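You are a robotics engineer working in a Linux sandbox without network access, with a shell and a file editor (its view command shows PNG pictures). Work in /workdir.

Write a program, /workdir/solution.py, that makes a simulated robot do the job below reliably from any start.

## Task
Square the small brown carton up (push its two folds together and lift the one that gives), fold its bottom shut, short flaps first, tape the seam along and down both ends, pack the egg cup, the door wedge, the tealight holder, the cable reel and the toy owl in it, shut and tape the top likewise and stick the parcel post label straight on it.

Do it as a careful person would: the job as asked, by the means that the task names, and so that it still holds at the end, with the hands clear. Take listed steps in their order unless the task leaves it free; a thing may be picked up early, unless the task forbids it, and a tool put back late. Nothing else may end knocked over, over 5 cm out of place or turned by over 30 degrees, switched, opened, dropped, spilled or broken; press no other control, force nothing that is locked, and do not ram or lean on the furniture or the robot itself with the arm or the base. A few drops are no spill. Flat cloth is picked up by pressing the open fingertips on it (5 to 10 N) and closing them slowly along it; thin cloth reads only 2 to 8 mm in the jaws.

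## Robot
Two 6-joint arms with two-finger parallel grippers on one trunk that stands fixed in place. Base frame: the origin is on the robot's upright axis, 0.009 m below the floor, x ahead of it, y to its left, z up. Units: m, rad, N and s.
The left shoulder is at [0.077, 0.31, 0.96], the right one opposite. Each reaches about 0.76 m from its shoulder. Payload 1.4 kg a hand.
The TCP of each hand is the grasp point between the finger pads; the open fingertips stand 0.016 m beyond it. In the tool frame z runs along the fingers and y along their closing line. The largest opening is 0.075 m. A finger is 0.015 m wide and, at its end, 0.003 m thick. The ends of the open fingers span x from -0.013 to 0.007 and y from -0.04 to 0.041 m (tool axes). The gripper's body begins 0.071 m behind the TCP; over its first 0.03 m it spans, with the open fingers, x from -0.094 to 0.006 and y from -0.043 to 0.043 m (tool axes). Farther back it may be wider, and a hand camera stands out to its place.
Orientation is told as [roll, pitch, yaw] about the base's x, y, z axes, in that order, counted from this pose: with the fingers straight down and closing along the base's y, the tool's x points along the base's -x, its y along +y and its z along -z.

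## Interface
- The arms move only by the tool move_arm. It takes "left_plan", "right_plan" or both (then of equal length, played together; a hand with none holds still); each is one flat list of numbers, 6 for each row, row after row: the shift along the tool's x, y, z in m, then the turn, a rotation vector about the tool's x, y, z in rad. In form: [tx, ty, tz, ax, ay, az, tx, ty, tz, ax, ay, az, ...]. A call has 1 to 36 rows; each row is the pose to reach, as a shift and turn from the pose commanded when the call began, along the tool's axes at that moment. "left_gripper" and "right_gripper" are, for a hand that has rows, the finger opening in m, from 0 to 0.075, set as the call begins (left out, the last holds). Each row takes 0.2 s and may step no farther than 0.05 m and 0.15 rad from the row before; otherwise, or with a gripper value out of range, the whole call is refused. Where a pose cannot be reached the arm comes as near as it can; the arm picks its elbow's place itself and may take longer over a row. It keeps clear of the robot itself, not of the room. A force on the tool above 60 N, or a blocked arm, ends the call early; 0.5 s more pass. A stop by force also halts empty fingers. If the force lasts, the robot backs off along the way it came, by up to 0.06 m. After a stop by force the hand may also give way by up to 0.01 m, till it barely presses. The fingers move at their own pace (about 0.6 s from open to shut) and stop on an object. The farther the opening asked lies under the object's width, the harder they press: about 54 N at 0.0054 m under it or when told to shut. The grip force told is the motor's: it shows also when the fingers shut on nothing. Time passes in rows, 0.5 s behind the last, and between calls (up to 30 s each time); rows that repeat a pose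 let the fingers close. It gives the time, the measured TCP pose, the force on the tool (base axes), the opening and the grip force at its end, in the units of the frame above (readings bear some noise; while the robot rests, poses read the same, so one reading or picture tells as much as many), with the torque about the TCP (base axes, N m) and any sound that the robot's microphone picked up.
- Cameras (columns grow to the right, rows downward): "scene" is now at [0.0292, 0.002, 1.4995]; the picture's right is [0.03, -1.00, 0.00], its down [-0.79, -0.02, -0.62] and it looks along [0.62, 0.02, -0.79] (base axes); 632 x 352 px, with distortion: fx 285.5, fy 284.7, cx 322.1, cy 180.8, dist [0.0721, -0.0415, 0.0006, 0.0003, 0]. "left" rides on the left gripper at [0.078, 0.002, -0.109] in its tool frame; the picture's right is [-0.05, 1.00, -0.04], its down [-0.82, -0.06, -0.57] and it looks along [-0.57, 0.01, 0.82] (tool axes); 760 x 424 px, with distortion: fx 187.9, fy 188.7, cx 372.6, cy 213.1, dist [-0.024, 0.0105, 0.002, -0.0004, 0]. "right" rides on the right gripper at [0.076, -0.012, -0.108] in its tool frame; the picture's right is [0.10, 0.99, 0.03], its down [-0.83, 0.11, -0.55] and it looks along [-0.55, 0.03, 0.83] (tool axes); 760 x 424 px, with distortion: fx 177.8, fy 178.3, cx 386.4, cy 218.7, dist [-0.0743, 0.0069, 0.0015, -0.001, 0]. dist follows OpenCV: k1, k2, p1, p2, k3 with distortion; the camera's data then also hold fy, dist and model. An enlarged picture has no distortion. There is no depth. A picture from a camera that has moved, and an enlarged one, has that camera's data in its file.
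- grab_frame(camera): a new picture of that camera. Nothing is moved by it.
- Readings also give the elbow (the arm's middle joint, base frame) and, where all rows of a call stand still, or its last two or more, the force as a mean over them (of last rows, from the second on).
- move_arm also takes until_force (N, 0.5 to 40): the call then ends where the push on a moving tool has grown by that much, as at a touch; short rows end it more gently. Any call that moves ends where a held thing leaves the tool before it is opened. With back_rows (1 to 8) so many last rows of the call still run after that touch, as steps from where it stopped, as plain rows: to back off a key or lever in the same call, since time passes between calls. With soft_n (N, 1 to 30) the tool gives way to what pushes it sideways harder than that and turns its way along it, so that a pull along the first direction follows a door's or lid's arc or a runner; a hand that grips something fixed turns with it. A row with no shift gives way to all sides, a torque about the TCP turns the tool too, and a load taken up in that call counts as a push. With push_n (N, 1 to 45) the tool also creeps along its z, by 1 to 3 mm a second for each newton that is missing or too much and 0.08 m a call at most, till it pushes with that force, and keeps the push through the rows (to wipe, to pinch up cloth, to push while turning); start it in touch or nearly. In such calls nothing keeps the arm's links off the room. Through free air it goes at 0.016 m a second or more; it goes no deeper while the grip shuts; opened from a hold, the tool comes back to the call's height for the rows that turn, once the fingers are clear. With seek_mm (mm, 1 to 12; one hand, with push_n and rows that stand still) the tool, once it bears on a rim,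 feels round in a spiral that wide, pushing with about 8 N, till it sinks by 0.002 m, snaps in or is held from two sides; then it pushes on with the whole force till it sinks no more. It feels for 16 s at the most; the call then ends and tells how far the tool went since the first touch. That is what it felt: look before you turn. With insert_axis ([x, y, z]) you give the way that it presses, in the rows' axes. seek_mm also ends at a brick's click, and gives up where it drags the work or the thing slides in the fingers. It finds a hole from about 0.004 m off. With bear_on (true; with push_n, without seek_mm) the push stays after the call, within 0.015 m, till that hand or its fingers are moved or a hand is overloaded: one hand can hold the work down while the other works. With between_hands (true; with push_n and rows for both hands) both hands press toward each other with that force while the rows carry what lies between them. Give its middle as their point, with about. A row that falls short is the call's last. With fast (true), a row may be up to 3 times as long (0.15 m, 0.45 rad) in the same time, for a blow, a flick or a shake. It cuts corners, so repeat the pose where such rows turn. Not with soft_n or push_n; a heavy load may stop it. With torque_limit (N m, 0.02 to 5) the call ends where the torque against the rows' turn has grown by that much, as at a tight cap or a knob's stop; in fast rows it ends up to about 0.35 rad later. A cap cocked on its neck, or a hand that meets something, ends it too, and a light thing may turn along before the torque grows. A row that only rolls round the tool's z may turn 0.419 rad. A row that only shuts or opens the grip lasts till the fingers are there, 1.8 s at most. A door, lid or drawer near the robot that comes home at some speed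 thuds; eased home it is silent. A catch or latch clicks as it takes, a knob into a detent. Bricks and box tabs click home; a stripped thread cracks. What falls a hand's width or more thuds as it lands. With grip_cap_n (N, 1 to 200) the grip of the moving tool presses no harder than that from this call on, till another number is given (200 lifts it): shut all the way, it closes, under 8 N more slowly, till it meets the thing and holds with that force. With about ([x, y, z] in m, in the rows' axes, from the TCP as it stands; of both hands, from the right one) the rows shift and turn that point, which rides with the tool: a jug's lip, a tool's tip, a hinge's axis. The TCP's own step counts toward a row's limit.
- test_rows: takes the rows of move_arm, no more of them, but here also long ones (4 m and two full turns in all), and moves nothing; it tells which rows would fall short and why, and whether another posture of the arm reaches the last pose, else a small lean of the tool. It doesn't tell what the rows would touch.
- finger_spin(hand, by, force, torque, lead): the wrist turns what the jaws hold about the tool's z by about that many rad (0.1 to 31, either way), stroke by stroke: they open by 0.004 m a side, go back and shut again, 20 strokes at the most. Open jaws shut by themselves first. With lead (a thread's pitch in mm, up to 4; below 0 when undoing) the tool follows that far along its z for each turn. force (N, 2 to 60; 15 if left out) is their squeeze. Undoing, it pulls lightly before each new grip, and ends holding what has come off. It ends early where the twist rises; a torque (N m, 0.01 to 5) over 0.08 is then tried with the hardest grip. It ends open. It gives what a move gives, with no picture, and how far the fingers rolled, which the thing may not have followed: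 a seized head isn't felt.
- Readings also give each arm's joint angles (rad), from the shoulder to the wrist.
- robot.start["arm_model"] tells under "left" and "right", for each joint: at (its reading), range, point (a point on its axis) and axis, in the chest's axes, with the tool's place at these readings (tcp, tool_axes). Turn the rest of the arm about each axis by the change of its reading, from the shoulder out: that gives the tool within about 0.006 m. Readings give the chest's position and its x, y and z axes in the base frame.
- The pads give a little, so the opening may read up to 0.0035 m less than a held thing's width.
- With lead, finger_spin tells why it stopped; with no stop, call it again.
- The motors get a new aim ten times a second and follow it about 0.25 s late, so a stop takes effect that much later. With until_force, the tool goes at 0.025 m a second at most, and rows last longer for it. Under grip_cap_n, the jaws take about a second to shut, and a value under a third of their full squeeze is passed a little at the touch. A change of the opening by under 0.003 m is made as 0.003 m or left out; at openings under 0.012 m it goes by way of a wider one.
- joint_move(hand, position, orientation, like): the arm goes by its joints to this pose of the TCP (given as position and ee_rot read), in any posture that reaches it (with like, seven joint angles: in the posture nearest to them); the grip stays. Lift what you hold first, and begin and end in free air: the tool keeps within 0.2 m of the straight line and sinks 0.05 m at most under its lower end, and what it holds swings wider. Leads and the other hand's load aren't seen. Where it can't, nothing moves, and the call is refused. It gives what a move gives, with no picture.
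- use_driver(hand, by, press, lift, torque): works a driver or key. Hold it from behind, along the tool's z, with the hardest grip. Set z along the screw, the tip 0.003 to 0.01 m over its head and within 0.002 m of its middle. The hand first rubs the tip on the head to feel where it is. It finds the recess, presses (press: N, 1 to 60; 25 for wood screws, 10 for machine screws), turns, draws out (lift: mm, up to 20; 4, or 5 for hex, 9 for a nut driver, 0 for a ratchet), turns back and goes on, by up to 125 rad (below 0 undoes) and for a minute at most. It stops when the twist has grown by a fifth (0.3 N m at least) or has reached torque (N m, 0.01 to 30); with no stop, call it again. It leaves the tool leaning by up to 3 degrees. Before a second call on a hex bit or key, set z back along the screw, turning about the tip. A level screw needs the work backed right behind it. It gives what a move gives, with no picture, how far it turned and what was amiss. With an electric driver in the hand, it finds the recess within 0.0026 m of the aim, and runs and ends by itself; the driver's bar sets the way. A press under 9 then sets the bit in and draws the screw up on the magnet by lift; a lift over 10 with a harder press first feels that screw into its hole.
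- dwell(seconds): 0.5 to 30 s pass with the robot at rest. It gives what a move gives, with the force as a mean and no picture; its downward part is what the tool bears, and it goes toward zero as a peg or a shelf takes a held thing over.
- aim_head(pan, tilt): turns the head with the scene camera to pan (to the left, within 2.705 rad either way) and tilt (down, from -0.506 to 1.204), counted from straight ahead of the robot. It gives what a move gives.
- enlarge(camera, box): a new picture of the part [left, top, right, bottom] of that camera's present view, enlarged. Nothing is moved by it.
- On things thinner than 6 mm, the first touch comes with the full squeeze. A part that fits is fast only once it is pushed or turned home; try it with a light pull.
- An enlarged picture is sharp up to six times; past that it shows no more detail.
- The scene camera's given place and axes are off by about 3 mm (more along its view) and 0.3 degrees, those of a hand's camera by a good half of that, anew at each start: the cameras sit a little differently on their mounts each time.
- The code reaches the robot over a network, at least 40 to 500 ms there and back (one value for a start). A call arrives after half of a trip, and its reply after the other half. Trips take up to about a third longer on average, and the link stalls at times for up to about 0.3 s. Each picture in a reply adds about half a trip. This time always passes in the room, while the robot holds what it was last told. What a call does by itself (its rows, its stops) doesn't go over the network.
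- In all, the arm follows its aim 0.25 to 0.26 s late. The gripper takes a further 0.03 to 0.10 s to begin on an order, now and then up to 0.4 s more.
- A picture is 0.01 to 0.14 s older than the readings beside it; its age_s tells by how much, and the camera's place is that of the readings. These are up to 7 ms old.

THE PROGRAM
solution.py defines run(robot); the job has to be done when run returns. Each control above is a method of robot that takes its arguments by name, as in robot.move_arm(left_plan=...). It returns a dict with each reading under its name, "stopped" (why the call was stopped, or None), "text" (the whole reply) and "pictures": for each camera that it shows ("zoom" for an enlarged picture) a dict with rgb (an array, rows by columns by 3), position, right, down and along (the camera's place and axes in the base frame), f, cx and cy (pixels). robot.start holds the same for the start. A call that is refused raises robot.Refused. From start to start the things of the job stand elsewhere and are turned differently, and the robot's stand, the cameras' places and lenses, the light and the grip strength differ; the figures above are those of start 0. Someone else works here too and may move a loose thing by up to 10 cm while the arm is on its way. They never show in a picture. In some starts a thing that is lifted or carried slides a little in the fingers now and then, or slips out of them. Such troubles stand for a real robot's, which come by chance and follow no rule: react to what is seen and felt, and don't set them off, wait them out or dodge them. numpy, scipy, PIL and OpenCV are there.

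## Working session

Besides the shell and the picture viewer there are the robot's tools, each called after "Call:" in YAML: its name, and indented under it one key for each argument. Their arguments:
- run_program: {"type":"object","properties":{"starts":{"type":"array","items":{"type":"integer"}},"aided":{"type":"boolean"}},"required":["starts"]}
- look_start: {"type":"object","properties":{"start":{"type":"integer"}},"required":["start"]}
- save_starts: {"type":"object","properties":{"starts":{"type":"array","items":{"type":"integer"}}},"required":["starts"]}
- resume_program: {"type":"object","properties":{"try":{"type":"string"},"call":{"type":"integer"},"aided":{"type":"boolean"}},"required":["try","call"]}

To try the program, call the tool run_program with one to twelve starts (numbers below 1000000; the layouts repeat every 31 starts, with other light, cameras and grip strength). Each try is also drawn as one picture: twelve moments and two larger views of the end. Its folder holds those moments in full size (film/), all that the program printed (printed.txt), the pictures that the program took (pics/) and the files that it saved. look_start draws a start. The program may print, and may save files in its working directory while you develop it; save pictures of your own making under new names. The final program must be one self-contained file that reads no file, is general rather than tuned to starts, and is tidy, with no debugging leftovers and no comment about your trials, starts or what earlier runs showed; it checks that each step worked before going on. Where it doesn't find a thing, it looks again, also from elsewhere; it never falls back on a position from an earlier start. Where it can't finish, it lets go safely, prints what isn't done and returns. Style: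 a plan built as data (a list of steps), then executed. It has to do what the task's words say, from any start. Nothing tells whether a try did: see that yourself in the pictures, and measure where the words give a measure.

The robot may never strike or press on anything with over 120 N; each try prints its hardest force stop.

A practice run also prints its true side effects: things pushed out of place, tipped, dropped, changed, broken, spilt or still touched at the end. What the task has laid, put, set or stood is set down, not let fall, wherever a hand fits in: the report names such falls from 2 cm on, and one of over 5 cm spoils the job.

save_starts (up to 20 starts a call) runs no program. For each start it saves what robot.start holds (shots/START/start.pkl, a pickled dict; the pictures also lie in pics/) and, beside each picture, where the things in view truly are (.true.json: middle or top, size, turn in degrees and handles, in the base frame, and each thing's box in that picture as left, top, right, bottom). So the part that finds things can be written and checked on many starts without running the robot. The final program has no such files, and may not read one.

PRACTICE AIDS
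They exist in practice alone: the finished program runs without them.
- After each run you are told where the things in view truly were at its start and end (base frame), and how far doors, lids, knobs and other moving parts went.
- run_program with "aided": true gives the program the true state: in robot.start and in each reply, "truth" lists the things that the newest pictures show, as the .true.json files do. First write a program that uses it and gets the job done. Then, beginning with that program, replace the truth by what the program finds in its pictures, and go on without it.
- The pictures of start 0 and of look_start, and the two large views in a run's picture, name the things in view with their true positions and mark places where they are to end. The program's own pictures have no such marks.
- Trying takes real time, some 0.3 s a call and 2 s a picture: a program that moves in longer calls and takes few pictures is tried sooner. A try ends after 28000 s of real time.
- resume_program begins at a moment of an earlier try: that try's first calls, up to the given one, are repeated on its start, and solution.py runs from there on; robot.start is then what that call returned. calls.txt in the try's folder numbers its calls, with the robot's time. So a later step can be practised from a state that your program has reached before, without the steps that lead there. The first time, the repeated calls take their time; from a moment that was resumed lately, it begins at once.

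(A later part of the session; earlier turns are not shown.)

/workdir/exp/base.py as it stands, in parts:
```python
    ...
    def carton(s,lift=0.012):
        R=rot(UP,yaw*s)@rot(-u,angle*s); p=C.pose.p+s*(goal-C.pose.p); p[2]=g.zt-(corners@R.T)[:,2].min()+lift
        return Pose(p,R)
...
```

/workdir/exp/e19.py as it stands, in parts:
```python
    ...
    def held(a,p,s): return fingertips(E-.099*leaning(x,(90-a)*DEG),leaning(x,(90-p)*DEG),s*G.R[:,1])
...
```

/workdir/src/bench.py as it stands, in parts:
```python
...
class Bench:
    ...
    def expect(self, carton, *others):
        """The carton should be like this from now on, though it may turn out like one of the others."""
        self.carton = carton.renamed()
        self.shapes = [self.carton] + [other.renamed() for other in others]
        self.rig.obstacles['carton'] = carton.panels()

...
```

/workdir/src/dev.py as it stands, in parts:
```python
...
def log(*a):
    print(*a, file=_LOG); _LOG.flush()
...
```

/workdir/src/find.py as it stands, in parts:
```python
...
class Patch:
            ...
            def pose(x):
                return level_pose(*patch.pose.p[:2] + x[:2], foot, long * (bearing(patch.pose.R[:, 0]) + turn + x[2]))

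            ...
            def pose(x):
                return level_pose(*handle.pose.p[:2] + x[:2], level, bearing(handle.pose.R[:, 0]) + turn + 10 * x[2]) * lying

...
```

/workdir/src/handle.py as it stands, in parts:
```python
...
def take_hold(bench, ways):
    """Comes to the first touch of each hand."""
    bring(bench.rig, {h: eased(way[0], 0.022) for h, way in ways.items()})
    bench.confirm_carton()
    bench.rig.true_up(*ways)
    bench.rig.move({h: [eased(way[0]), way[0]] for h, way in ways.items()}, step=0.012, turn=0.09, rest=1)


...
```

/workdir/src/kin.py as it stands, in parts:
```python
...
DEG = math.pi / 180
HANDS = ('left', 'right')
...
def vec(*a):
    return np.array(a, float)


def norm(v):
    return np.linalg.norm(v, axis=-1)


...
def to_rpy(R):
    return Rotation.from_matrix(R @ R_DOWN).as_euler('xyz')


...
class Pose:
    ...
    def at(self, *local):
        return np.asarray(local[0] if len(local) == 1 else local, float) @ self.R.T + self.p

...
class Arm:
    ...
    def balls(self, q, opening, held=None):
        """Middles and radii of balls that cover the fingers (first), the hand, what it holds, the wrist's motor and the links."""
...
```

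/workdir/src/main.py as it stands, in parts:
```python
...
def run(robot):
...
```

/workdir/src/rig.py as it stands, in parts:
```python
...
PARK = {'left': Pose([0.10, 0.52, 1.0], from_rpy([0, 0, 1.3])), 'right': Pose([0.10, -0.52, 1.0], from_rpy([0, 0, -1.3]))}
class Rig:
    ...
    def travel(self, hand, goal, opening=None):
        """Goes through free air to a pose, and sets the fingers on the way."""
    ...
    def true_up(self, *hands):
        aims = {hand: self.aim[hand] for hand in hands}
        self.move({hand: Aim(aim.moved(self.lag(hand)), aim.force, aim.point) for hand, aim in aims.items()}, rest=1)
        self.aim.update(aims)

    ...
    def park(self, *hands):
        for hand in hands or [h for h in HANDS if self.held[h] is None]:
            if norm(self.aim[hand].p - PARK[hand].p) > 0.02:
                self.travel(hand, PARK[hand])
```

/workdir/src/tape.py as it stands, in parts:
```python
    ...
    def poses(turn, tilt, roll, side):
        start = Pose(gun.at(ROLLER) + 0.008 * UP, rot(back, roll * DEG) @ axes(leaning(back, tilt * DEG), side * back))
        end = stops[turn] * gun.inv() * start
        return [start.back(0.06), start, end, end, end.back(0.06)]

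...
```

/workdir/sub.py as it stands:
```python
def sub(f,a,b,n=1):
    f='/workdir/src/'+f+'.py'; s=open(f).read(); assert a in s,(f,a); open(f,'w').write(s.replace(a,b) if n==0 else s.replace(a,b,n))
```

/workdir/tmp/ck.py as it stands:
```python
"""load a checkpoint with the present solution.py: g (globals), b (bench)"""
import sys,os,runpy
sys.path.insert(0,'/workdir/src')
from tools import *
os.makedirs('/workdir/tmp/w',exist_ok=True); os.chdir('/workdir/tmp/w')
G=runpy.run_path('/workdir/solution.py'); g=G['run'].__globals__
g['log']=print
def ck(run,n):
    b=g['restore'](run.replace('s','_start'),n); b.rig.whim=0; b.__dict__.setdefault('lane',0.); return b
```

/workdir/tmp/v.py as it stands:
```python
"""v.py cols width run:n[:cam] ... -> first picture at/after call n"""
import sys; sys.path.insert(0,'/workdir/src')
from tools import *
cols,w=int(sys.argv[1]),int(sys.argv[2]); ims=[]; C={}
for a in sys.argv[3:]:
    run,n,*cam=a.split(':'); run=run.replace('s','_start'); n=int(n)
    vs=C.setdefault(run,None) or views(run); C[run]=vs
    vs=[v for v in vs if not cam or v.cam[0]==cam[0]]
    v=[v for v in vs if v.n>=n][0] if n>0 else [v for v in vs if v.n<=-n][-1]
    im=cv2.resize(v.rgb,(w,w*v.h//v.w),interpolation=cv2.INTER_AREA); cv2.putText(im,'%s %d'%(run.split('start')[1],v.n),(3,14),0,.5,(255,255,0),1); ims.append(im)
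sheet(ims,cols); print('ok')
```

```bash
cd /workdir && ./cl 075s1055 228 238 270; echo; ./cl 075s1063 157 162 260; echo; ./cl 075s1079 611 615 420;  grep -a -B3 "leant" runs/075_start1054/log.txt | cut -c1-120
```

```text
#228   l [0.418 -0.178 0.951 | -33.9 -60.4 21.7] F[-6.6, 7.4, 14.4] w0.000  r [0.470 -0.229 0.926 | 25.8 -23.4 8.7] F[6.1, 1.2, 21.1] w0.000 >> 5.1 4.0 gain 1.50 [-2. -6. -1.] [ 6.4 -8.7 -14.1] [ -2.4 -1.4 -21.8] [0.385, -0.2, 0.864] -87.0 90 bbf:90 btf:13 bw:89 fbf:54 
#229   l [0.417 -0.179 0.952 | -34.3 -60.5 22.2] F[-6.7, 8.6, 15.7] w0.000  r [0.470 -0.229 0.926 | 25.8 -23.4 8.7] F[5.7, 1.1, 20.8] w0.000 >> 5.1 4.0 gain 1.50 [-2. -5. -2.] [ 7. -9. -14.6] [ -2.4 -1.4 -21.8] [0.385, -0.2, 0.864] -87.0 90 bbf:90 btf:13 bw:89 fbf:54 ft
#230   l [0.417 -0.179 0.952 | -34.4 -60.5 22.3] F[-7.4, 8.3, 15.7] w0.000  r [0.470 -0.229 0.926 | 25.8 -23.4 8.7] F[6.3, 1.2, 20.8] w0.000 >> 5.1 4.0 gain 1.50 [-2. -5. -1.] [ 7. -9.1 -14.6] [ -2.4 -1.4 -21.8] [0.385, -0.2, 0.864] -87.0 90 bbf:90 btf:13 bw:89 fbf:54 f
#231   l [0.417 -0.179 0.952 | -34.4 -60.5 22.3] F[-8.5, 9.4, 15.1] w0.000  r [0.470 -0.229 0.926 | 25.8 -23.4 8.7] F[6.2, 1.9, 20.6] w0.000 >> 5.1 4.0 gain 1.50 [-2. -5. -1.] [ 7.2 -9.2 -14.6] [ -2.4 -1.4 -21.8] [0.385, -0.2, 0.864] -87.0 90 bbf:90 btf:13 bw:89 fbf:54 
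#232   l [0.417 -0.179 0.952 | -34.4 -60.5 22.3] F[-7.0, 7.9, 16.2] w0.000  r [0.470 -0.229 0.926 | 25.8 -23.4 8.7] F[6.6, 1.1, 22.3] w0.000 >> 5.1 4.0 gain 1.50 [-2. -5. -1.] [ 7.2 -9.3 -14.5] [ -2.4 -1.4 -21.8] [0.385, -0.2, 0.864] -87.0 90 bbf:90 btf:13 bw:89 fbf:54 
#233   l [0.417 -0.179 0.952 | -34.4 -60.5 22.3] F[-6.6, 9.0, 16.3] w0.000  r [0.470 -0.229 0.926 | 25.8 -23.4 8.7] F[5.6, 0.6, 21.6] w0.000 >> 5.1 4.0 gain 1.50 [-2. -5. -1.] [ 7.2 -9.3 -14.5] [ -2.4 -1.4 -21.8] [0.385, -0.2, 0.864] -87.0 90 bbf:90 btf:13 bw:89 fbf:54 
#234   l [0.417 -0.179 0.952 | -34.4 -60.5 22.3] F[-6.0, 8.4, 15.6] w0.000  r [0.470 -0.229 0.926 | 25.8 -23.4 8.7] F[5.8, 0.3, 20.5] w0.000 >> 5.1 4.0 gain 1.50 [-2. -5. -1.] [ 7.2 -9.3 -14.5] [ -2.4 -1.4 -21.8] [0.385, -0.2, 0.864] -87.0 90 bbf:90 btf:13 bw:89 fbf:54 
#235   l [0.417 -0.179 0.952 | -34.4 -60.5 22.3] F[-6.8, 9.4, 15.9] w0.000  r [0.470 -0.229 0.926 | 25.8 -23.4 8.7] F[7.0, -0.3, 21.3] w0.000 >> 5.1 4.0 gain 1.50 [-2. -5. -1.] [ 7.2 -9.3 -14.5] [ -2.4 -1.4 -21.8] [0.385, -0.2, 0.864] -87.0 90 bbf:90 btf:13 bw:88 fbf:54
#236   l [0.417 -0.179 0.952 | -34.6 -60.5 22.5] F[-6.1, 8.2, 14.6] w0.000  r [0.470 -0.229 0.926 | 25.8 -23.4 8.7] F[5.4, 0.8, 21.1] w0.000 >> 5.1 4.0 gain 1.50 [-2. -5. -2.] [ 7.2 -9.3 -14.6] [ -2.4 -1.4 -21.8] [0.385, -0.2, 0.864] -87.0 90 bbf:90 btf:13 bw:88 fbf:54 
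#237   l [0.417 -0.179 0.952 | -34.6 -60.5 22.5] F[-6.8, 8.3, 15.5] w0.000  r [0.470 -0.229 0.926 | 25.8 -23.4 8.7] F[5.9, -0.8, 21.1] w0.000 >> 5.1 4.0 gain 1.50 [-2. -5. -2.] [ 7.2 -9.3 -14.6] [ -2.4 -1.4 -21.8] [0.385, -0.2, 0.864] -87.0 90 bbf:90 btf:13 bw:88 fbf:54
#238 

#157 {'grip_cap_n': 25, 'right_gripper': 0.0}  r [0.408 -0.348 0.961 | -25.1 -18.3 5.3] F[-0.1, 0.7, 1.8] w0.003
#158   r [0.403 -0.354 0.962 | -25.9 -17.9 12.9] F[1.8, -0.1, 0.8] w0.003
#159 {'right_gripper': 0.05}  r [0.400 -0.352 0.959 | -25.2 -17.1 13.5] F[1.4, -0.4, 1.2] w0.049
#160   r [0.403 -0.349 0.959 | -24.7 -17.9 14.0] F[1.0, 0.4, 0.1] w0.049
#161   r [0.401 -0.329 1.001 | -24.4 -17.5 14.2] F[-1.3, 0.1, -1.8] w0.049
XXXXX the left arm finds no free way call 161

#611 {'right_gripper': 0.0}  r [0.563 -0.235 0.941 | -0.4 6.8 119.5] F[-4.7, -1.4, -1.0] w0.000
#612   r [0.564 -0.236 0.942 | -0.6 6.9 119.4] F[-3.0, -0.4, 0.2] w0.000 carton [ 0.454 -0.198 0.794] yaw -94.0 corner 89.6 [90. 90. 90. 90. 90. 90. 27. -4.] share 0.90 cover 0.99 off [-0. -0. 0.]
#614   l [0.338 -0.198 0.836 | -61.2 -19.9 55.6] F[0.9, -0.2, 0.7] w0.000  r [0.564 -0.234 0.941 | -0.6 6.9 119.5] F[-4.0, -1.1, -2.1] w0.000  !! left hand out of reach, approached as far as the arm can: row 1 (row 1: the arm would meet the robot's body; short by 0.004 m and 0.0 rad)
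XXXXX the move was stopped: out of reach call 614
>> [-5. -2. -1.] [-0.4 -0.5 -1.7] [-0.   0.7  1.2] [0.379, -0.285, 0.801] 81.0 90 bbf:90 btf:-5 bw:91 fbf:90 ftf:1 lbf:9
#450 move_arm t=1405.0 
     r [0.4838 -0.3557 0.7910 | 11.7 -29.7 -105.4] F[1.0, 0.0, 1.2] w0.0308
     !! the right forearm leant on something, up to 5 N
>> [ 5. -3.  9.] [-0.4 -0.5 -1.7] [ 0.3  0.1 -1.4] [0.38, -0.285, 0.801] 81.0 90 bbf:90 btf:-5 bw:91 fbf:90 ftf:1 lbf:92
#451 move_arm t=1406.8 {'right_gripper': 0.0428}
     r [0.4853 -0.3546 0.7907 | 12.1 -29.5 -105.5] F[-0.8, -0.3, 0.1] w0.0426
     !! the right forearm leant on something, up to 5 N
```

```bash
cd /workdir && cat > tmp/e.py <<'E'
from sub import sub
sub('rig','''        for hand in hands or [h for h in HANDS if self.held[h] is None]:
            if norm(self.aim[hand].p - PARK[hand].p) > 0.02:
                self.travel(hand, PARK[hand])
''','''        """Parks these hands, or else the empty ones; if the first finds no way, the second goes before it."""
        hands = hands or [hand for hand in HANDS if self.held[hand] is None]
        away = [hand for hand in hands if norm(self.aim[hand].p - PARK[hand].p) > 0.02]
        for hand in away:
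            try:
                self.travel(hand, PARK[hand])
            except NoWay:
                if hand == away[-1]:
                    raise
                self.park(away[-1])
                return self.park(hand)
''')
sub('handle','''def take_hold(bench, ways):''','''def take_hold(bench, ways, exactly=False):''')
sub('handle','''    bench.rig.true_up(*ways)
''','''    if exactly:
        bench.rig.true_up(*ways)
''')
sub('handle','''    take_hold(bench, ways)
    bench.expect(carton.at(poses[-1])''','''    take_hold(bench, ways, exactly=True)
    bench.expect(carton.at(poses[-1])''')
E
PYTHONPATH=. python3 tmp/e.py; for r in runs/075_*; do grep -a -m2 '^>> ([05], \[array' $r/log.txt | sed 's/array//g; s/\. *,/,/g' | tr -s ' ' | awk -F'[][]' '{printf "%s|%s %s   ", $3,$5,substr($13,1,9)}'; echo; done; ./cl 075s1055 205 222 500 | grep -a ">>\|steer" | sed 's/.*>>//; s/.*steer/steer/' | cut -c1-170 | tail -12; ./cl 075s1055 752 754 400 | sed 's/.*>>//'; python3 tmp/v.py 2 632 075s1055:239:s 075s1055:755:s
```

```text
-0, -3, 7.|-4, 5, -3.  94.0 90    -10, -5, 7.| 1, 4, 15.  95.0 0 b   
 2, -1, 6.|-2, 1, -4.  92.0 90    -12, -1, 0.| 0, -0, 8.  93.0 0 b   
 1, -0, 3.|-0, 2, -2.  89.0 90    -9, -4, 11.| 4, -3, 12.  94.0 36    
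-0, -0, 7.|-2, -0, -4.  95.0 90    -7, -5, 16.| 1, -2, 7.  94.0 0 b   
3, 1, 5.|-1, -0, -2.  91.0 90    -12, -1, 2.| 4, -3, 8.  92.0 1 b   
-0, -1, 5.|-5, 4, -1.  88.0 90    -17, -6, 6.|-0, -2, 6.  93.0 0 b   
-1, -2, 4.|-4, 5, 0.  87.0 90    -9, -5, 5.|-1, 1, 4.  89.0 0 b   
-1, -2, 7.|-4, 7, -1.  93.0 90    -9, -6, 10.| 0, 4, 13.  97.0 0 b   
 0, -1, 6.|-4, 4, -2.  94.0 90    -17, -5, 9.| 1, 1, 14.  97.0 0 b   
 2, -1, 3.|-4, 4, -2.  88.0 90    -14, -5, 8.|-1, -0, 8.  91.0 0 b   
 2, -3, 7.|-3, 4, -3.  90.0 90    -10, -5, 8.|-2, 4, 5.  93.0 0 b   
-0, -2, 6.|-4, 4, -2.  86.0 90    -17, -5, 6.|-1, -1, 7.  88.0 0 b   
 3.7 2.9 gain 1.00 [-2. 3. 3.] [ 4.7 -0.6 -0.2] [-7.1 -0.2 -1.2] [0.367, -0.201, 0.865] -86.0 90 bbf:40 btf:0? bw:89 fbf:29 ftf:2 lbf:88 ltf:0? lw:90 rbf:85 rtf:0? rw:90
 4.0 3.4 gain 1.10 [-2. 4. 1.] [ 4.7 -0.6 -0.2] [-6.5 0.2 -2.4] [0.367, -0.201, 0.865] -86.0 90 bbf:47 btf:0? bw:89 fbf:29 ftf:2 lbf:88 ltf:0? lw:90 rbf:85 rtf:0? rw:90
 4.5 4.7 gain 1.21 [12. -4. -7.] [ 4.4 -0.7 -0.3] [-2.5 0.4 -4.2] [0.367, -0.201, 0.865] -86.0 90 bbf:67 btf:0? bw:89 fbf:29 ftf:2 lbf:88 ltf:0? lw:90 rbf:87 rtf:0? rw:90
 5.8 6.0 gain 1.21 [11. -2. 2.] [0.7 0. 0.3] [ 0.6 0.2 -5.8] [0.37, -0.201, 0.865] -86.0 90 bbf:90 btf:0? bw:89 fbf:29 ftf:0 lbf:90 ltf:0? lw:90 rbf:90 rtf:0? rw:90
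 6.0 6.0 gain 1.21 [ 7. -2. 3.] [ 0.4 -0.3 0. ] [ 2.1 0.2 -7.8] [0.374, -0.2, 0.865] -86.0 90 bbf:90 btf:0? bw:89 fbf:29 ftf:-2 lbf:90 ltf:0? lw:90 rbf:90 rtf:0? rw:90
 1.1 1.6 gain 1.00 [ 1. -11. 1.] [ 3.1 -1.6 -3. ] [ -1.1 -0.8 -19.5] [0.37, -0.201, 0.865] -86.0 90 bbf:90 btf:2 bw:89 fbf:38 ftf:-2 lbf:96 ltf:0? lw:90 rbf:94 rtf:0? rw:
 2.7 3.0 gain 1.00 [ 2. -9. 1.] [ 5.7 -3.6 -6.1] [ -1.5 -1. -19.4] [0.371, -0.201, 0.865] -86.0 90 bbf:90 btf:3 bw:89 fbf:53 ftf:-2? lbf:96 ltf:0? lw:90 rbf:94 rtf:0? rw:
 4.1 3.5 gain 1.00 [-2. -8. -1.] [ 8.8 -7.7 -9.8] [ -1.3 -0.8 -20.1] [0.378, -0.2, 0.864] -87.0 90 bbf:90 btf:7 bw:89 fbf:53 ftf:-2? lbf:96 ltf:0? lw:90 rbf:94 rtf:0? rw:
 4.6 3.9 gain 1.10 [-4. -9. -2.] [ 9.3 -9.1 -11.5] [ -1.9 -1.5 -21.5] [0.382, -0.2, 0.864] -87.0 90 bbf:90 btf:11 bw:89 fbf:54 ftf:-2? lbf:96 ltf:0? lw:90 rbf:94 rtf:0? r
 5.0 3.9 gain 1.21 [-4. -8. -2.] [ 9.4 -9.5 -12.5] [ -1.9 -1.3 -21.9] [0.384, -0.2, 0.864] -87.0 90 bbf:90 btf:12 bw:89 fbf:54 ftf:-2? lbf:96 ltf:0? lw:91 rbf:94 rtf:0? r
 5.0 4.0 gain 1.33 [-5. -8. -3.] [ 8.3 -9.1 -12.9] [ -2.3 -1.4 -21.8] [0.385, -0.2, 0.864] -87.0 90 bbf:90 btf:13 bw:89 fbf:54 ftf:-2? lbf:96 ltf:0? lw:91 rbf:94 rtf:0? r
 5.1 4.0 gain 1.46 [-4. -7. -2.] [ 7.9 -9. -13.4] [ -2.3 -1.4 -21.8] [0.385, -0.2, 0.864] -87.0 90 bbf:90 btf:13 bw:89 fbf:54 ftf:-2? lbf:96 ltf:0? lw:91 rbf:94 rtf:0? rw
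 3.5 2.4 gain 1.50 [ 3. -10. 3.] [ 18.3 -10.7 -16.4] [ -1.3 0.2 -23.2] [0.362, -0.215, 0.791] 90.0 90 bbf:90 btf:90 bw:90 fbf:90 ftf:45 lbf:89? ltf:96 lw:89 rbf:89? rtf:96 rw:90?
 3.5 2.4 gain 1.50 [ 3. -10. 3.] [ 18.3 -10.7 -16.4] [ -1.3 0.2 -23.2] [0.362, -0.215, 0.791] 90.0 90 bbf:90 btf:90 bw:90 fbf:90 ftf:45 lbf:89? ltf:96 lw:89 rbf:89? rtf:96 rw:90?
#754 
ok
```

View /workdir/tmp/a.png

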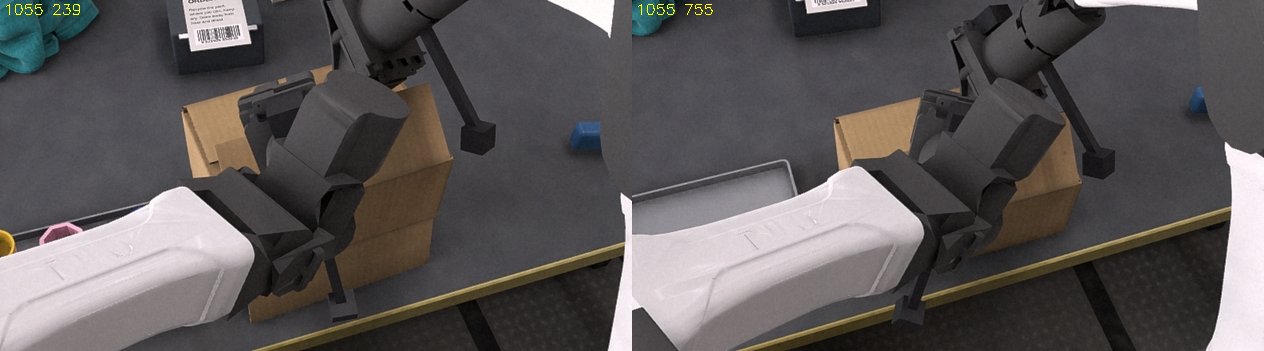

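```bash
cd /workdir/tmp && cat > l2.py <<'E'
from ck import *
import glob,re
for d in sorted(glob.glob('/workdir/runs/074_start102*')+glob.glob('/workdir/runs/075_start*')):
    t=open(d+'/log.txt',errors='ignore').read(); run=d.split('/')[-1].replace('_start','s'); out=[]
    for end in ('bottom','top'):
        m=re.search(r'===== fold the long %s flaps attempt 0 call (\d+).*?(#(\d+) dwell|does not give call (\d+))'%end,t,re.S)
        if not m: continue
        n=int(m.group(3) or m.group(4))-(3 if m.group(3) else 0); b=ck(run,n); rig=b.rig
        (a,ra),(c,rc)=rig.balls('left'),rig.balls('right'); gap=g['norm'](a[:,None]-c)-ra[:,None]-rc; i,j=np.unravel_index(gap.argmin(),gap.shape)
        T=rig.T['carton']; y=T['yaw']*DEG; mid=vec(*T['centre'])+rig.bias+.0765*vec(-np.sin(y),np.cos(y),0)
        out.append('%s l%s r%s gap %d/%d %3.0f rtip %s'%('X' if m.group(4) else ' ',*[np.round(np.degrees(to_rpy(rig.pose(h).R))).astype(int) for h in HANDS],i,j,1000*gap.min(),np.round(1000*(rig.pose('right').at(g['TIP'])-mid)[:2]).astype(int)))
    print(run[2:],*out)
E
python3 l2.py | tr -s ' '
```

```text
4s1024 l[ 60 -18 -116] r[ 8 -19 37] gap 0/4 44 rtip [ 26 -18]
4s1025 l[ 46 2 -135] r[ 8 -19 36] gap 0/2 44 rtip [ 22 -34] l[ 38 -29 -102] r[16 -9 35] gap 7/20 49 rtip [179 -36]
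4s1026 l[ 60 -18 -117] r[ -2 -20 61] gap 0/3 39 rtip [ 24 -32] l[ 38 -29 -102] r[ 12 -14 54] gap 32/38 47 rtip [181 -34]
4s1027 l[ 37 -54 -81] r[ 14 -14 13] gap 9/2 43 rtip [ 20 -33] l[ 38 -29 -102] r[ 15 -14 54] gap 32/38 43 rtip [175 -48]
4s1028 l[-30 -57 30] r[ 26 -23 9] gap 32/39 38 rtip [ 11 -30] l[-32 -57 32] r[ 27 -22 9] gap 9/1 31 rtip [164 -34]
4s1029 l[ 60 -18 -117] r[ -1 -20 60] gap 0/5 46 rtip [ 20 -40] l[ 46 -15 -120] r[ 10 -16 68] gap 32/38 43 rtip [177 -38]
5s1054 l[-74 -24 64] r[ -2 -20 60] gap 9/5 46 rtip [ 25 -28] l[-58 -22 57] r[ -1 -19 60] gap 9/5 44 rtip [178 -46]
5s1055 X l[-35 -60 22] r[ 26 -23 9] gap 9/2 46 rtip [ 7 -25] X l[ 18 -55 -39] r[ 27 -18 8] gap 16/20 43 rtip [150 -13]
5s1061 l[ 2 -62 -40] r[ 26 -21 9] gap 9/2 32 rtip [ 11 -29] l[ 45 -14 -120] r[ 24 -24 10] gap 7/20 55 rtip [179 -41]
5s1063 l[ 54 -40 -121] r[ 8 -18 36] gap 0/2 36 rtip [20 22] l[ 36 -55 -96] r[ 9 -17 36] gap 0/2 37 rtip [162 19]
5s1064 l[ 2 -76 -37] r[ -1 -20 61] gap 0/5 36 rtip [ 21 -39] l[ 60 -19 -132] r[-1 -6 61] gap 0/5 33 rtip [173 -40]
5s1065 l[-55 -65 37] r[ -1 -20 60] gap 9/5 38 rtip [ 25 -32] l[-34 -56 17] r[ 25 -23 10] gap 9/2 34 rtip [174 -36]
5s1069 l[ 54 -39 -120] r[ 7 -18 36] gap 0/4 39 rtip [ 23 -33] l[ 52 -38 -118] r[-1 -5 60] gap 0/3 32 rtip [172 -52]
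5s1070 l[ 2 -62 -40] r[ 25 -24 10] gap 9/2 44 rtip [ 29 -28] l[ 6 -61 -28] r[ 26 -22 9] gap 9/1 35 rtip [165 -43]
5s1077 l[ 2 -62 -40] r[ 25 -23 10] gap 9/2 35 rtip [ 18 -29] l[ 59 -19 -133] r[-1 -6 60] gap 0/5 34 rtip [174 -50]
5s1078 l[ 54 -39 -120] r[ 14 -15 14] gap 0/2 41 rtip [ 30 -29] l[ 59 -19 -132] r[ 6 3 69] gap 0/5 36 rtip [175 -44]
5s1079 l[-60 -21 56] r[ -2 -20 60] gap 9/3 34 rtip [ 23 -37] l[-35 -55 18] r[ 11 -15 14] gap 14/20 36 rtip [174 -54]
5s1080 l[ 2 -76 -24] r[ 26 -23 10] gap 9/2 34 rtip [ 14 -26] l[ 53 -38 -119] r[ -2 -20 61] gap 5/23 39 rtip [180 -33]
```

```bash
cd /workdir && ./mk FAILS=18 && CL=4 LIM=10 timeout 540 ./dry 8 12 13 17 18 19 20 21 27 28 30 15
```

```text
8
12
13
17
18
19
20
21
27
28
30
15
```

```bash
cd /workdir && ./mk final && python3 tmp/unused.py | grep -v "unused local"; wc solution.py; grep -n "log(\|state(\|truth\|open(\|pickle\|DEV" solution.py | head; head -3 solution.py; awk 'length>160' solution.py | wc -l
```

```text
unused top ['run']
stored attrs never read set()
longest [147, 148, 148, 149, 149, 151, 151, 151, 152, 153, 155, 157] 28
  2597  16592 131353 solution.py
54:def rlog(R):
132:        return Pose(self.p + share * (other.p - self.p), rotv(share * rlog(other.R @ self.R.T)) @ self.R)
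135:        return float(norm(rlog(other.R @ self.R.T)))
489:                arguments[h + '_plan'] = [float(v) for s in steps for v in (*s.p, *rlog(s.R))]
"""Squares a flat carton up, shuts and tapes its bottom, packs it, shuts and tapes its top and labels it."""
import contextlib
import itertools
0
```

```bash
cd /workdir && ./mk final && cp solution.py old/final_076.py && md5sum solution.py
```

```text
84ffa63bf31a0c50043f1feb305f2e27  solution.py
```

Call:
run_program:
  starts: [1093,1097,1098,1100,1102,1103,1104,1105,1106,1112,1113,1115]
  aided: false

```text
start 1093: the program ran to its end; ended at 2686 s after 813 calls; force stops 0; side effects: none; picture: runs/076_start1093/film.png
truly, at the start (base frame, m): small brown carton middle [0.455, -0.203, 0.751], turned -89.0 degrees; egg cup middle [0.54, 0.042, 0.775], turned -149.0 degrees; small brown carton inside top [0.41, -0.204, 0.828], turned -89.0 degrees; door wedge middle [0.689, 0.049, 0.769], turned 43.0 degrees; tealight holder middle [0.614, 0.083, 0.769], turned -68.0 degrees; cable reel middle [0.612, 0.005, 0.765], turned -78.0 degrees; toy owl middle [0.552, 0.098, 0.773], turned -97.0 degrees; parcel post label middle [0.671, -0.143, 0.825], turned -96.0 degrees; small brown carton left bottom flap middle [0.369, -0.169, 0.758], turned to 0.0 degrees (shut 90.0, open 0.0); small brown carton front bottom flap middle [0.366, -0.204, 0.751], turned to 0.0 degrees (shut 90.0, open 0.0); small brown carton left wall middle [0.454, -0.168, 0.758], turned to 2.0 degrees (shut 90.0, open 0.0); small brown carton back bottom flap middle [0.368, -0.354, 0.76], turned to 0.0 degrees (shut 90.0, open 0.0); small brown carton back wall middle [0.457, -0.353, 0.76], turned to 178.0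 degrees (shut 90.0, open 0.0); small brown carton left top flap middle [0.539, -0.166, 0.758], turned to 0.0 degrees (shut 90.0, open 0.0); small brown carton front top flap middle [0.544, -0.201, 0.751], turned to 0.0 degrees (shut 90.0, open 0.0); small brown carton back top flap middle [0.546, -0.351, 0.76], turned to 0.0 degrees (shut 90.0, open 0.0)
truly, at the end (base frame, m): small brown carton middle [0.459, -0.186, 0.802], turned -92.0 degrees; parcel post label middle [0.353, -0.183, 0.855], turned 180.0 degrees; small brown carton right wall middle [0.378, -0.295, 0.802], turned to 90.5 degrees (shut 90.0, open 0.0); small brown carton right top flap middle [0.38, -0.256, 0.849], turned to 90.0 degrees (shut 90.0, open 0.0); blue tape gun middle [0.452, -0.585, 0.778], turned -15.0 degrees; small brown carton back top flap middle [0.343, -0.181, 0.852], turned to 90.3 degrees (shut 90.0, open 0.0); small brown carton back wall middle [0.305, -0.18, 0.802], turned to 89.5 degrees (shut 90.0, open 0.0)
truly, parts that move: small brown carton left bottom flap turns from 90 (shut) to 0 (open) degrees: 0 at the start, -0.9 to 156.5 on the way, 89.7 at the end; small brown carton front bottom flap turns from 90 (shut) to 0 (open) degrees: 0 at the start, -0.7 to 90.4 on the way, 90 at the end; small brown carton left wall turns from 90 (shut) to 0 (open) degrees: 2 at the start, 2 to 135 on the way, 90.5 at the end; small brown carton back bottom flap turns from 90 (shut) to 0 (open) degrees: 0 at the start, -15.6 to 90.5 on the way, 90 at the end; small brown carton back wall turns from 90 (shut) to 0 (open) degrees: 178 at the start, 45 to 178 on the way, 89.5 at the end; small brown carton left top flap turns from 90 (shut) to 0 (open) degrees: 0 at the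 start, -1.5 to 136.3 on the way, 90 at the end; small brown carton front top flap turns from 90 (shut) to 0 (open) degrees: 0 at the start, -1 to 90.3 on the way, 90 at the end; small brown carton back top flap turns from 90 (shut) to 0 (open) degrees: 0 at the start, -11.8 to 90.4 on the way, 90.3 at the end
The parcel is packed, taped and labelled.

start 1097: the program ran to its end; ended at 2430 s after 845 calls; force stops 0; side effects: none; picture: runs/076_start1097/film.png
truly, at the start (base frame, m): small brown carton middle [0.482, -0.196, 0.734], turned -92.0 degrees; egg cup middle [0.453, 0.039, 0.757], turned 60.0 degrees; small brown carton inside top [0.437, -0.195, 0.811], turned -92.0 degrees; door wedge middle [0.616, 0.042, 0.752], turned -98.0 degrees; tealight holder middle [0.532, 0.125, 0.752], turned 60.0 degrees; cable reel middle [0.513, 0.06, 0.749], turned 42.0 degrees; toy owl middle [0.471, 0.114, 0.756], turned -12.0 degrees; parcel post label middle [0.728, -0.091, 0.808], turned -84.0 degrees; small brown carton front bottom flap middle [0.393, -0.193, 0.734], turned to 0.0 degrees (shut 90.0, open 0.0); small brown carton left bottom flap middle [0.398, -0.158, 0.741], turned to 0.0 degrees (shut 90.0, open 0.0); small brown carton back bottom flap middle [0.386, -0.342, 0.744], turned to 0.0 degrees (shut 90.0, open 0.0); small brown carton left wall middle [0.483, -0.161, 0.741], turned to 2.0 degrees (shut 90.0, open 0.0); small brown carton back wall middle [0.475, -0.346, 0.744], turned to 178.0 degrees (shut 90.0, open 0.0); small brown carton left top flap middle [0.568, -0.165, 0.741], turned to 0.0 degrees (shut 90.0, open 0.0); small brown carton front top flap middle [0.57, -0.2, 0.734], turned to 0.0 degrees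 (shut 90.0, open 0.0); small brown carton back top flap middle [0.564, -0.35, 0.744], turned to 0.0 degrees (shut 90.0, open 0.0)
truly, at the end (base frame, m): small brown carton middle [0.483, -0.183, 0.785], turned -87.0 degrees; small brown carton inside top [0.407, -0.187, 0.741], turned -87.0 degrees; toy owl middle [0.375, -0.23, 0.759], turned -130.0 degrees; parcel post label middle [0.378, -0.184, 0.838], turned 4.0 degrees; small brown carton right top flap middle [0.411, -0.261, 0.832], turned to 90.0 degrees (shut 90.0, open 0.0); small brown carton right wall middle [0.413, -0.299, 0.785], turned to 89.7 degrees (shut 90.0, open 0.0); small brown carton back wall middle [0.33, -0.192, 0.785], turned to 90.3 degrees (shut 90.0, open 0.0); small brown carton back top flap middle [0.368, -0.19, 0.836], turned to 90.3 degrees (shut 90.0, open 0.0)
truly, parts that move: small brown carton front bottom flap turns from 90 (shut) to 0 (open) degrees: 0 at the start, -0.6 to 90.5 on the way, 90 at the end; small brown carton left bottom flap turns from 90 (shut) to 0 (open) degrees: 0 at the start, -0.7 to 153.3 on the way, 89.7 at the end; small brown carton back bottom flap turns from 90 (shut) to 0 (open) degrees: 0 at the start, -15.4 to 90.4 on the way, 90 at the end; small brown carton left wall turns from 90 (shut) to 0 (open) degrees: 2 at the start, 2 to 135 on the way, 89.7 at the end; small brown carton back wall turns from 90 (shut) to 0 (open) degrees: 178 at the start, 45 to 178 on the way, 90.3 at the end; small brown carton left top flap turns from 90 (shut) to 0 (open) degrees: 0 at the start, -0.9 to 134.3 on the way, 90 at the end; small brown carton front top flap turns from 90 (shut) to 0 (open) degrees: 0 at the start, -0.3 to 90.3 on the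 way, 89.8 at the end; small brown carton back top flap turns from 90 (shut) to 0 (open) degrees: 0 at the start, -15.3 to 90.4 on the way, 90.3 at the end
tape the bottom seam from one end: the move was stopped: stopped in row 6 (right hand): the held thing left the tool; the commanded pose is now the measured one
tape the bottom seam from one end: the move was stopped: stopped in row 4 (right hand): the held thing left the tool; the commanded pose is now the measured one
pack the door wedge: the door wedge is not in the hand
The parcel is packed, taped and labelled.

start 1098: the program ran to its end; ended at 3580 s after 1208 calls; force stops 0; side effects: order label on the floor; picture: runs/076_start1098/film.png
truly, at the start (base frame, m): small brown carton middle [0.377, -0.101, 0.737], turned -86.0 degrees; egg cup middle [0.586, 0.362, 0.762], turned 87.0 degrees; small brown carton inside top [0.333, -0.105, 0.814], turned -86.0 degrees; door wedge middle [0.438, 0.268, 0.755], turned 123.0 degrees; tealight holder middle [0.505, 0.32, 0.756], turned -143.0 degrees; cable reel middle [0.549, 0.245, 0.752], turned -110.0 degrees; toy owl middle [0.602, 0.27, 0.759], turned -86.0 degrees; parcel post label middle [0.614, -0.002, 0.811], turned -97.0 degrees; small brown carton left bottom flap middle [0.29, -0.073, 0.744], turned to 0.0 degrees (shut 90.0, open 0.0); small brown carton front bottom flap middle [0.288, -0.108, 0.737], turned to 0.0 degrees (shut 90.0, open 0.0); small brown carton left wall middle [0.374, -0.066, 0.744], turned to 2.0 degrees (shut 90.0, open 0.0); small brown carton back bottom flap middle [0.3, -0.258, 0.746], turned to 0.0 degrees (shut 90.0, open 0.0); small brown carton left top flap middle [0.459, -0.06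, 0.744], turned to 0.0 degrees (shut 90.0, open 0.0); small brown carton back wall middle [0.389, -0.251, 0.746], turned to 178.0 degrees (shut 90.0, open 0.0); small brown carton front top flap middle [0.466, -0.095, 0.737], turned to 0.0 degrees (shut 90.0, open 0.0); small brown carton back top flap middle [0.477, -0.244, 0.746], turned to 0.0 degrees (shut 90.0, open 0.0)
truly, at the end (base frame, m): small brown carton middle [0.468, -0.19, 0.788], turned -92.0 degrees; blue tape gun middle [0.408, -0.648, 0.765], turned -114.0 degrees; small brown carton right wall middle [0.386, -0.298, 0.788], turned to 89.9 degrees (shut 90.0, open 0.0); small brown carton right top flap middle [0.388, -0.26, 0.835], turned to 90.0 degrees (shut 90.0, open 0.0)
truly, parts that move: small brown carton left bottom flap turns from 90 (shut) to 0 (open) degrees: 0 at the start, -0.3 to 151.7 on the way, 89.7 at the end; small brown carton front bottom flap turns from 90 (shut) to 0 (open) degrees: 0 at the start, -2 to 90.4 on the way, 90 at the end; small brown carton left wall turns from 90 (shut) to 0 (open) degrees: 2 at the start, 2 to 135 on the way, 89.9 at the end; small brown carton back bottom flap turns from 90 (shut) to 0 (open) degrees: 0 at the start, -13.4 to 90.5 on the way, 90 at the end; small brown carton left top flap turns from 90 (shut) to 0 (open) degrees: 0 at the start, -0.5 to 137.2 on the way, 90 at the end; small brown carton back wall turns from 90 (shut) to 0 (open) degrees: 178 at the start, 45 to 178 on the way, 90.1 at the end; small brown carton front top flap turns from 90 (shut) to 0 (open) degrees: 0 at the start, -1.4 to 90.4 on the way, 89.4 at the end; small brown carton back top flap turns from 90 (shut) to 0 (open) degrees: 0 at the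 start, -16.2 to 90.4 on the way, 90.3 at the end
stick the label on: the label does not lie straight on the carton
stick the label on: the label does not lie straight on the carton
stick the label on: the label does not lie straight on the carton
stick the label on: the label does not lie straight on the carton
stick the label on: the label does not lie straight on the carton
stick the label on: the label does not lie straight on the carton
stick the label on: the label does not lie straight on the carton
stick the label on: the label has been moved
stick the label on: the label does not lie straight on the carton
stick the label on: the label does not lie straight on the carton
Not done: stick the label on; put the tape gun back.

start 1100: the program ran to its end; ended at 2377 s after 777 calls; force stops 0; side effects: none; picture: runs/076_start1100/film.png
truly, at the start (base frame, m): small brown carton middle [0.389, -0.275, 0.742], turned -73.0 degrees; egg cup middle [0.556, 0.099, 0.765], turned -60.0 degrees; small brown carton inside top [0.347, -0.288, 0.819], turned -73.0 degrees; door wedge middle [0.403, 0.051, 0.76], turned -92.0 degrees; tealight holder middle [0.496, 0.106, 0.759], turned 110.0 degrees; cable reel middle [0.474, 0.04, 0.757], turned 30.0 degrees; toy owl middle [0.565, 0.021, 0.763], turned 128.0 degrees; parcel post label middle [0.657, -0.181, 0.815], turned -59.0 degrees; small brown carton left bottom flap middle [0.298, -0.266, 0.749], turned to 0.0 degrees (shut 90.0, open 0.0); small brown carton front bottom flap middle [0.304, -0.301, 0.742], turned to 0.0 degrees (shut 90.0, open 0.0); small brown carton left wall middle [0.379, -0.241, 0.749], turned to 2.0 degrees (shut 90.0, open 0.0); small brown carton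 back bottom flap middle [0.347, -0.444, 0.751], turned to 0.0 degrees (shut 90.0, open 0.0); small brown carton back wall middle [0.432, -0.419, 0.751], turned to 178.0 degrees (shut 90.0, open 0.0); small brown carton left top flap middle [0.461, -0.217, 0.749], turned to 0.0 degrees (shut 90.0, open 0.0); small brown carton front top flap middle [0.474, -0.25, 0.742], turned to 0.0 degrees (shut 90.0, open 0.0); small brown carton back top flap middle [0.517, -0.393, 0.751], turned to 0.0 degrees (shut 90.0, open 0.0)
truly, at the end (base frame, m): small brown carton middle [0.442, -0.186, 0.793], turned -85.0 degrees; small brown carton inside top [0.366, -0.193, 0.748], turned -85.0 degrees; toy owl middle [0.332, -0.237, 0.766], turned 26.0 degrees; parcel post label middle [0.332, -0.186, 0.846], turned 6.0 degrees; small brown carton right wall middle [0.375, -0.302, 0.793], turned to 91.4 degrees (shut 90.0, open 0.0); small brown carton right top flap middle [0.373, -0.264, 0.839], turned to 90.0 degrees (shut 90.0, open 0.0); small brown carton back wall middle [0.289, -0.195, 0.793], turned to 88.6 degrees (shut 90.0, open 0.0); small brown carton back top flap middle [0.327, -0.192, 0.843], turned to 90.3 degrees (shut 90.0, open 0.0); small brown carton right bottom flap middle [0.373, -0.264, 0.746], turned to 89.7 degrees (shut 90.0, open 0.0)
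truly, parts that move: small brown carton left bottom flap turns from 90 (shut) to 0 (open) degrees: 0 at the start, -1.6 to 154.8 on the way, 89.7 at the end; small brown carton front bottom flap turns from 90 (shut) to 0 (open) degrees: 0 at the start, -1.1 to 90.4 on the way, 90 at the end; small brown carton left wall turns from 90 (shut) to 0 (open) degrees: 2 at the start, 2 to 135 on the way, 91.4 at the end; small brown carton back bottom flap turns from 90 (shut) to 0 (open) degrees: 0 at the start, -16.4 to 90.4 on the way, 90 at the end; small brown carton back wall turns from 90 (shut) to 0 (open) degrees: 178 at the start, 45 to 178 on the way, 88.6 at the end; small brown carton left top flap turns from 90 (shut) to 0 (open) degrees: 0 at the start, -0.7 to 140.6 on the way, 90 at the end; small brown carton front top flap turns from 90 (shut) to 0 (open) degrees: 0 at the start, -1.2 to 90.3 on the way, 90.2 at the end; small brown carton back top flap turns from 90 (shut) to 0 (open) degrees: 0 at the start, -15.4 to 90.4 on the way, 90.3 at the end
tape the bottom seam from the other end: the tape gun has slid in the hand
The parcel is packed, taped and labelled.

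start 1102: the program ran to its end; ended at 2295 s after 781 calls; force stops 0; side effects: none; picture: runs/076_start1102/film.png
truly, at the start (base frame, m): egg cup middle [0.355, 0.149, 0.767], turned 144.0 degrees; small brown carton inside top [0.449, -0.091, 0.821], turned -124.0 degrees; door wedge middle [0.465, 0.239, 0.761], turned -4.0 degrees; tealight holder middle [0.445, 0.155, 0.763], turned 46.0 degrees; cable reel middle [0.384, 0.203, 0.758], turned 140.0 degrees; toy owl middle [0.398, 0.109, 0.767], turned 93.0 degrees; parcel post label middle [0.686, 0.024, 0.817], turned -115.0 degrees; small brown carton back bottom flap middle [0.328, -0.19, 0.753], turned to 0.0 degrees (shut 90.0, open 0.0); order tray middle [0.418, 0.184, 0.75], turned 150.0 degrees; small brown carton right bottom flap middle [0.312, -0.221, 0.746], turned to -0.0 degrees (shut 90.0, open 0.0); small brown carton front bottom flap middle [0.413, -0.066, 0.744], turned to 0.0 degrees (shut 90.0, open 0.0); small brown carton back wall middle [0.402, -0.24, 0.753], turned to 178.0 degrees (shut 90.0, open 0.0); small brown carton left bottom flap middle [0.436, -0.039, 0.75], turned to 0.0 degrees (shut 90.0, open 0.0); small brown carton left wall middle [0.506, -0.087, 0.75], turned to 2.0 degrees (shut 90.0, open 0.0); small brown carton back top flap middle [0.475, -0.29, 0.753], turned to 0.0 degrees (shut 90.0, open 0.0); small brown carton front top flap middle [0.56, -0.166, 0.744], turned to 0.0 degrees (shut 90.0, open 0.0)
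truly, at the end (base frame, m): small brown carton middle [0.482, -0.19, 0.794], turned -89.0 degrees; small brown carton inside top [0.405, -0.191, 0.75], turned -89.0 degrees; parcel post label middle [0.372, -0.196, 0.847], turned -179.0 degrees; small brown carton right wall middle [0.408, -0.305, 0.794], turned to 88.7 degrees (shut 90.0, open 0.0); small brown carton right top flap middle [0.406, -0.267, 0.841], turned to 90.0 degrees (shut 90.0, open 0.0); small brown carton back wall middle [0.329, -0.196, 0.794], turned to 91.3 degrees (shut 90.0, open 0.0); small brown carton back top flap middle [0.367, -0.195, 0.845], turned to 90.3 degrees (shut 90.0, open 0.0)
truly, parts that move: small brown carton back bottom flap turns from 90 (shut) to 0 (open) degrees: 0 at the start, -13 to 90.5 on the way, 90 at the end; small brown carton right bottom flap turns from 90 (shut) to 0 (open) degrees: -0 at the start, -0.6 to 152.2 on the way, 89.7 at the end; small brown carton front bottom flap turns from 90 (shut) to 0 (open) degrees: 0 at the start, -1.6 to 90.4 on the way, 90 at the end; small brown carton back wall turns from 90 (shut) to 0 (open) degrees: 178 at the start, 45 to 178 on the way, 91.3 at the end; small brown carton left bottom flap turns from 90 (shut) to 0 (open) degrees: 0 at the start, 0 to 151.5 on the way, 89.7 at the end; small brown carton left wall turns from 90 (shut) to 0 (open) degrees: 2 at the start, 2 to 135 on the way, 88.7 at the end; small brown carton back top flap turns from 90 (shut) to 0 (open) degrees: 0 at the start, -20.9 to 90.4 on the way, 90.3 at the end; small brown carton front top flap turns from 90 (shut) to 0 (open) degrees: 0 at the start, -1.3 to 90.3 on the way, 90.1 at the end
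The parcel is packed, taped and labelled.

start 1103: the program ran to its end; ended at 2465 s after 802 calls; force stops 0; side effects: none; picture: runs/076_start1103/film.png
truly, at the start (base frame, m): small brown carton middle [0.388, -0.151, 0.743], turned -63.0 degrees; egg cup middle [0.429, 0.246, 0.766], turned 152.0 degrees; small brown carton inside top [0.348, -0.171, 0.82], turned -63.0 degrees; door wedge middle [0.377, 0.082, 0.761], turned 142.0 degrees; tealight holder middle [0.422, 0.178, 0.761], turned 115.0 degrees; cable reel middle [0.34, 0.152, 0.758], turned 127.0 degrees; toy owl middle [0.344, 0.244, 0.767], turned -53.0 degrees; parcel post label middle [0.637, -0.014, 0.817], turned -100.0 degrees; order tray middle [0.378, 0.16, 0.749], turned -1.0 degrees; small brown carton left bottom flap middle [0.296, -0.158, 0.75], turned to 0.0 degrees (shut 90.0, open 0.0); small brown carton left wall middle [0.372, -0.12, 0.75], turned to 2.0 degrees (shut 90.0, open 0.0); small brown carton front bottom flap middle [0.309, -0.191, 0.743], turned to 0.0 degrees (shut 90.0, open 0.0); small brown carton left top flap middle [0.448, -0.082, 0.75], turned to 0.0 degrees (shut 90.0, open 0.0); small brown carton front top flap middle [0.467, -0.111, 0.743], turned to 0.0 degrees (shut 90.0, open 0.0); small brown carton back bottom flap middle [0.376, -0.325, 0.752], turned to 0.0 degrees (shut 90.0, open 0.0); small brown carton back wall middle [0.455, -0.285, 0.752], turned to 178.0 degrees (shut 90.0, open 0.0)
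truly, at the end (base frame, m): small brown carton middle [0.472, -0.191, 0.794], turned -93.0 degrees; parcel post label middle [0.36, -0.187, 0.847], turned 176.0 degrees; small brown carton right wall middle [0.389, -0.299, 0.794], turned to 89.9 degrees (shut 90.0, open 0.0); small brown carton right top flap middle [0.391, -0.261, 0.841], turned to 90.0 degrees (shut 90.0, open 0.0); small brown carton back top flap middle [0.357, -0.185, 0.844], turned to 90.3 degrees (shut 90.0, open 0.0); small brown carton back wall middle [0.319, -0.183, 0.794], turned to 90.1 degrees (shut 90.0, open 0.0)
truly, parts that move: small brown carton left bottom flap turns from 90 (shut) to 0 (open) degrees: 0 at the start, -0.8 to 150.1 on the way, 89.7 at the end; small brown carton left wall turns from 90 (shut) to 0 (open) degrees: 2 at the start, 2 to 135 on the way, 89.9 at the end; small brown carton front bottom flap turns from 90 (shut) to 0 (open) degrees: 0 at the start, 0 to 90.4 on the way, 90 at the end; small brown carton left top flap turns from 90 (shut) to 0 (open) degrees: 0 at the start, -0.4 to 142.2 on the way, 90 at the end; small brown carton front top flap turns from 90 (shut) to 0 (open) degrees: 0 at the start, -1.9 to 90.4 on the way, 90 at the end; small brown carton back bottom flap turns from 90 (shut) to 0 (open) degrees: 0 at the start, -17.2 to 90.5 on the way, 90 at the end; small brown carton back wall turns from 90 (shut) to 0 (open) degrees: 178 at the start, 45 to 178 on the way, 90.1 at the end; small brown carton back top flap turns from 90 (shut) to 0 (open) degrees: 0 at the start, -13.6 to 90.5 on the way, 90.3 at the end
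tape the bottom seam from one end: the move was stopped: stopped in row 4 (right hand): the held thing left the tool; the commanded pose is now the measured one
The parcel is packed, taped and labelled.

start 1104: the program ran to its end; ended at 2416 s after 812 calls; force stops 0; side effects: none; picture: runs/076_start1104/film.png
truly, at the start (base frame, m): egg cup middle [0.646, 0.052, 0.76], turned -55.0 degrees; small brown carton inside top [0.501, -0.175, 0.813], turned -103.0 degrees; door wedge middle [0.555, 0.172, 0.755], turned 19.0 degrees; tealight holder middle [0.563, 0.109, 0.753], turned 134.0 degrees; cable reel middle [0.629, 0.117, 0.751], turned -73.0 degrees; toy owl middle [0.587, 0.05, 0.757], turned 126.0 degrees; parcel post label middle [0.755, -0.122, 0.81], turned -89.0 degrees; small brown carton back bottom flap middle [0.424, -0.31, 0.746], turned to 0.0 degrees (shut 90.0, open 0.0); small brown carton front bottom flap middle [0.458, -0.164, 0.736], turned to 0.0 degrees (shut 90.0, open 0.0); small brown carton left bottom flap middle [0.47, -0.131, 0.743], turned to 0.0 degrees (shut 90.0, open 0.0); small brown carton back wall middle [0.51, -0.331, 0.746], turned to 178.0 degrees (shut 90.0, open 0.0); small brown carton left wall middle [0.553, -0.151, 0.743], turned to 2.0 degrees (shut 90.0, open 0.0)
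truly, at the end (base frame, m): small brown carton middle [0.557, -0.18, 0.787], turned -83.0 degrees; small brown carton inside top [0.481, -0.189, 0.743], turned -83.0 degrees; toy owl middle [0.448, -0.24, 0.761], turned 74.0 degrees; parcel post label middle [0.448, -0.193, 0.84], turned 7.0 degrees
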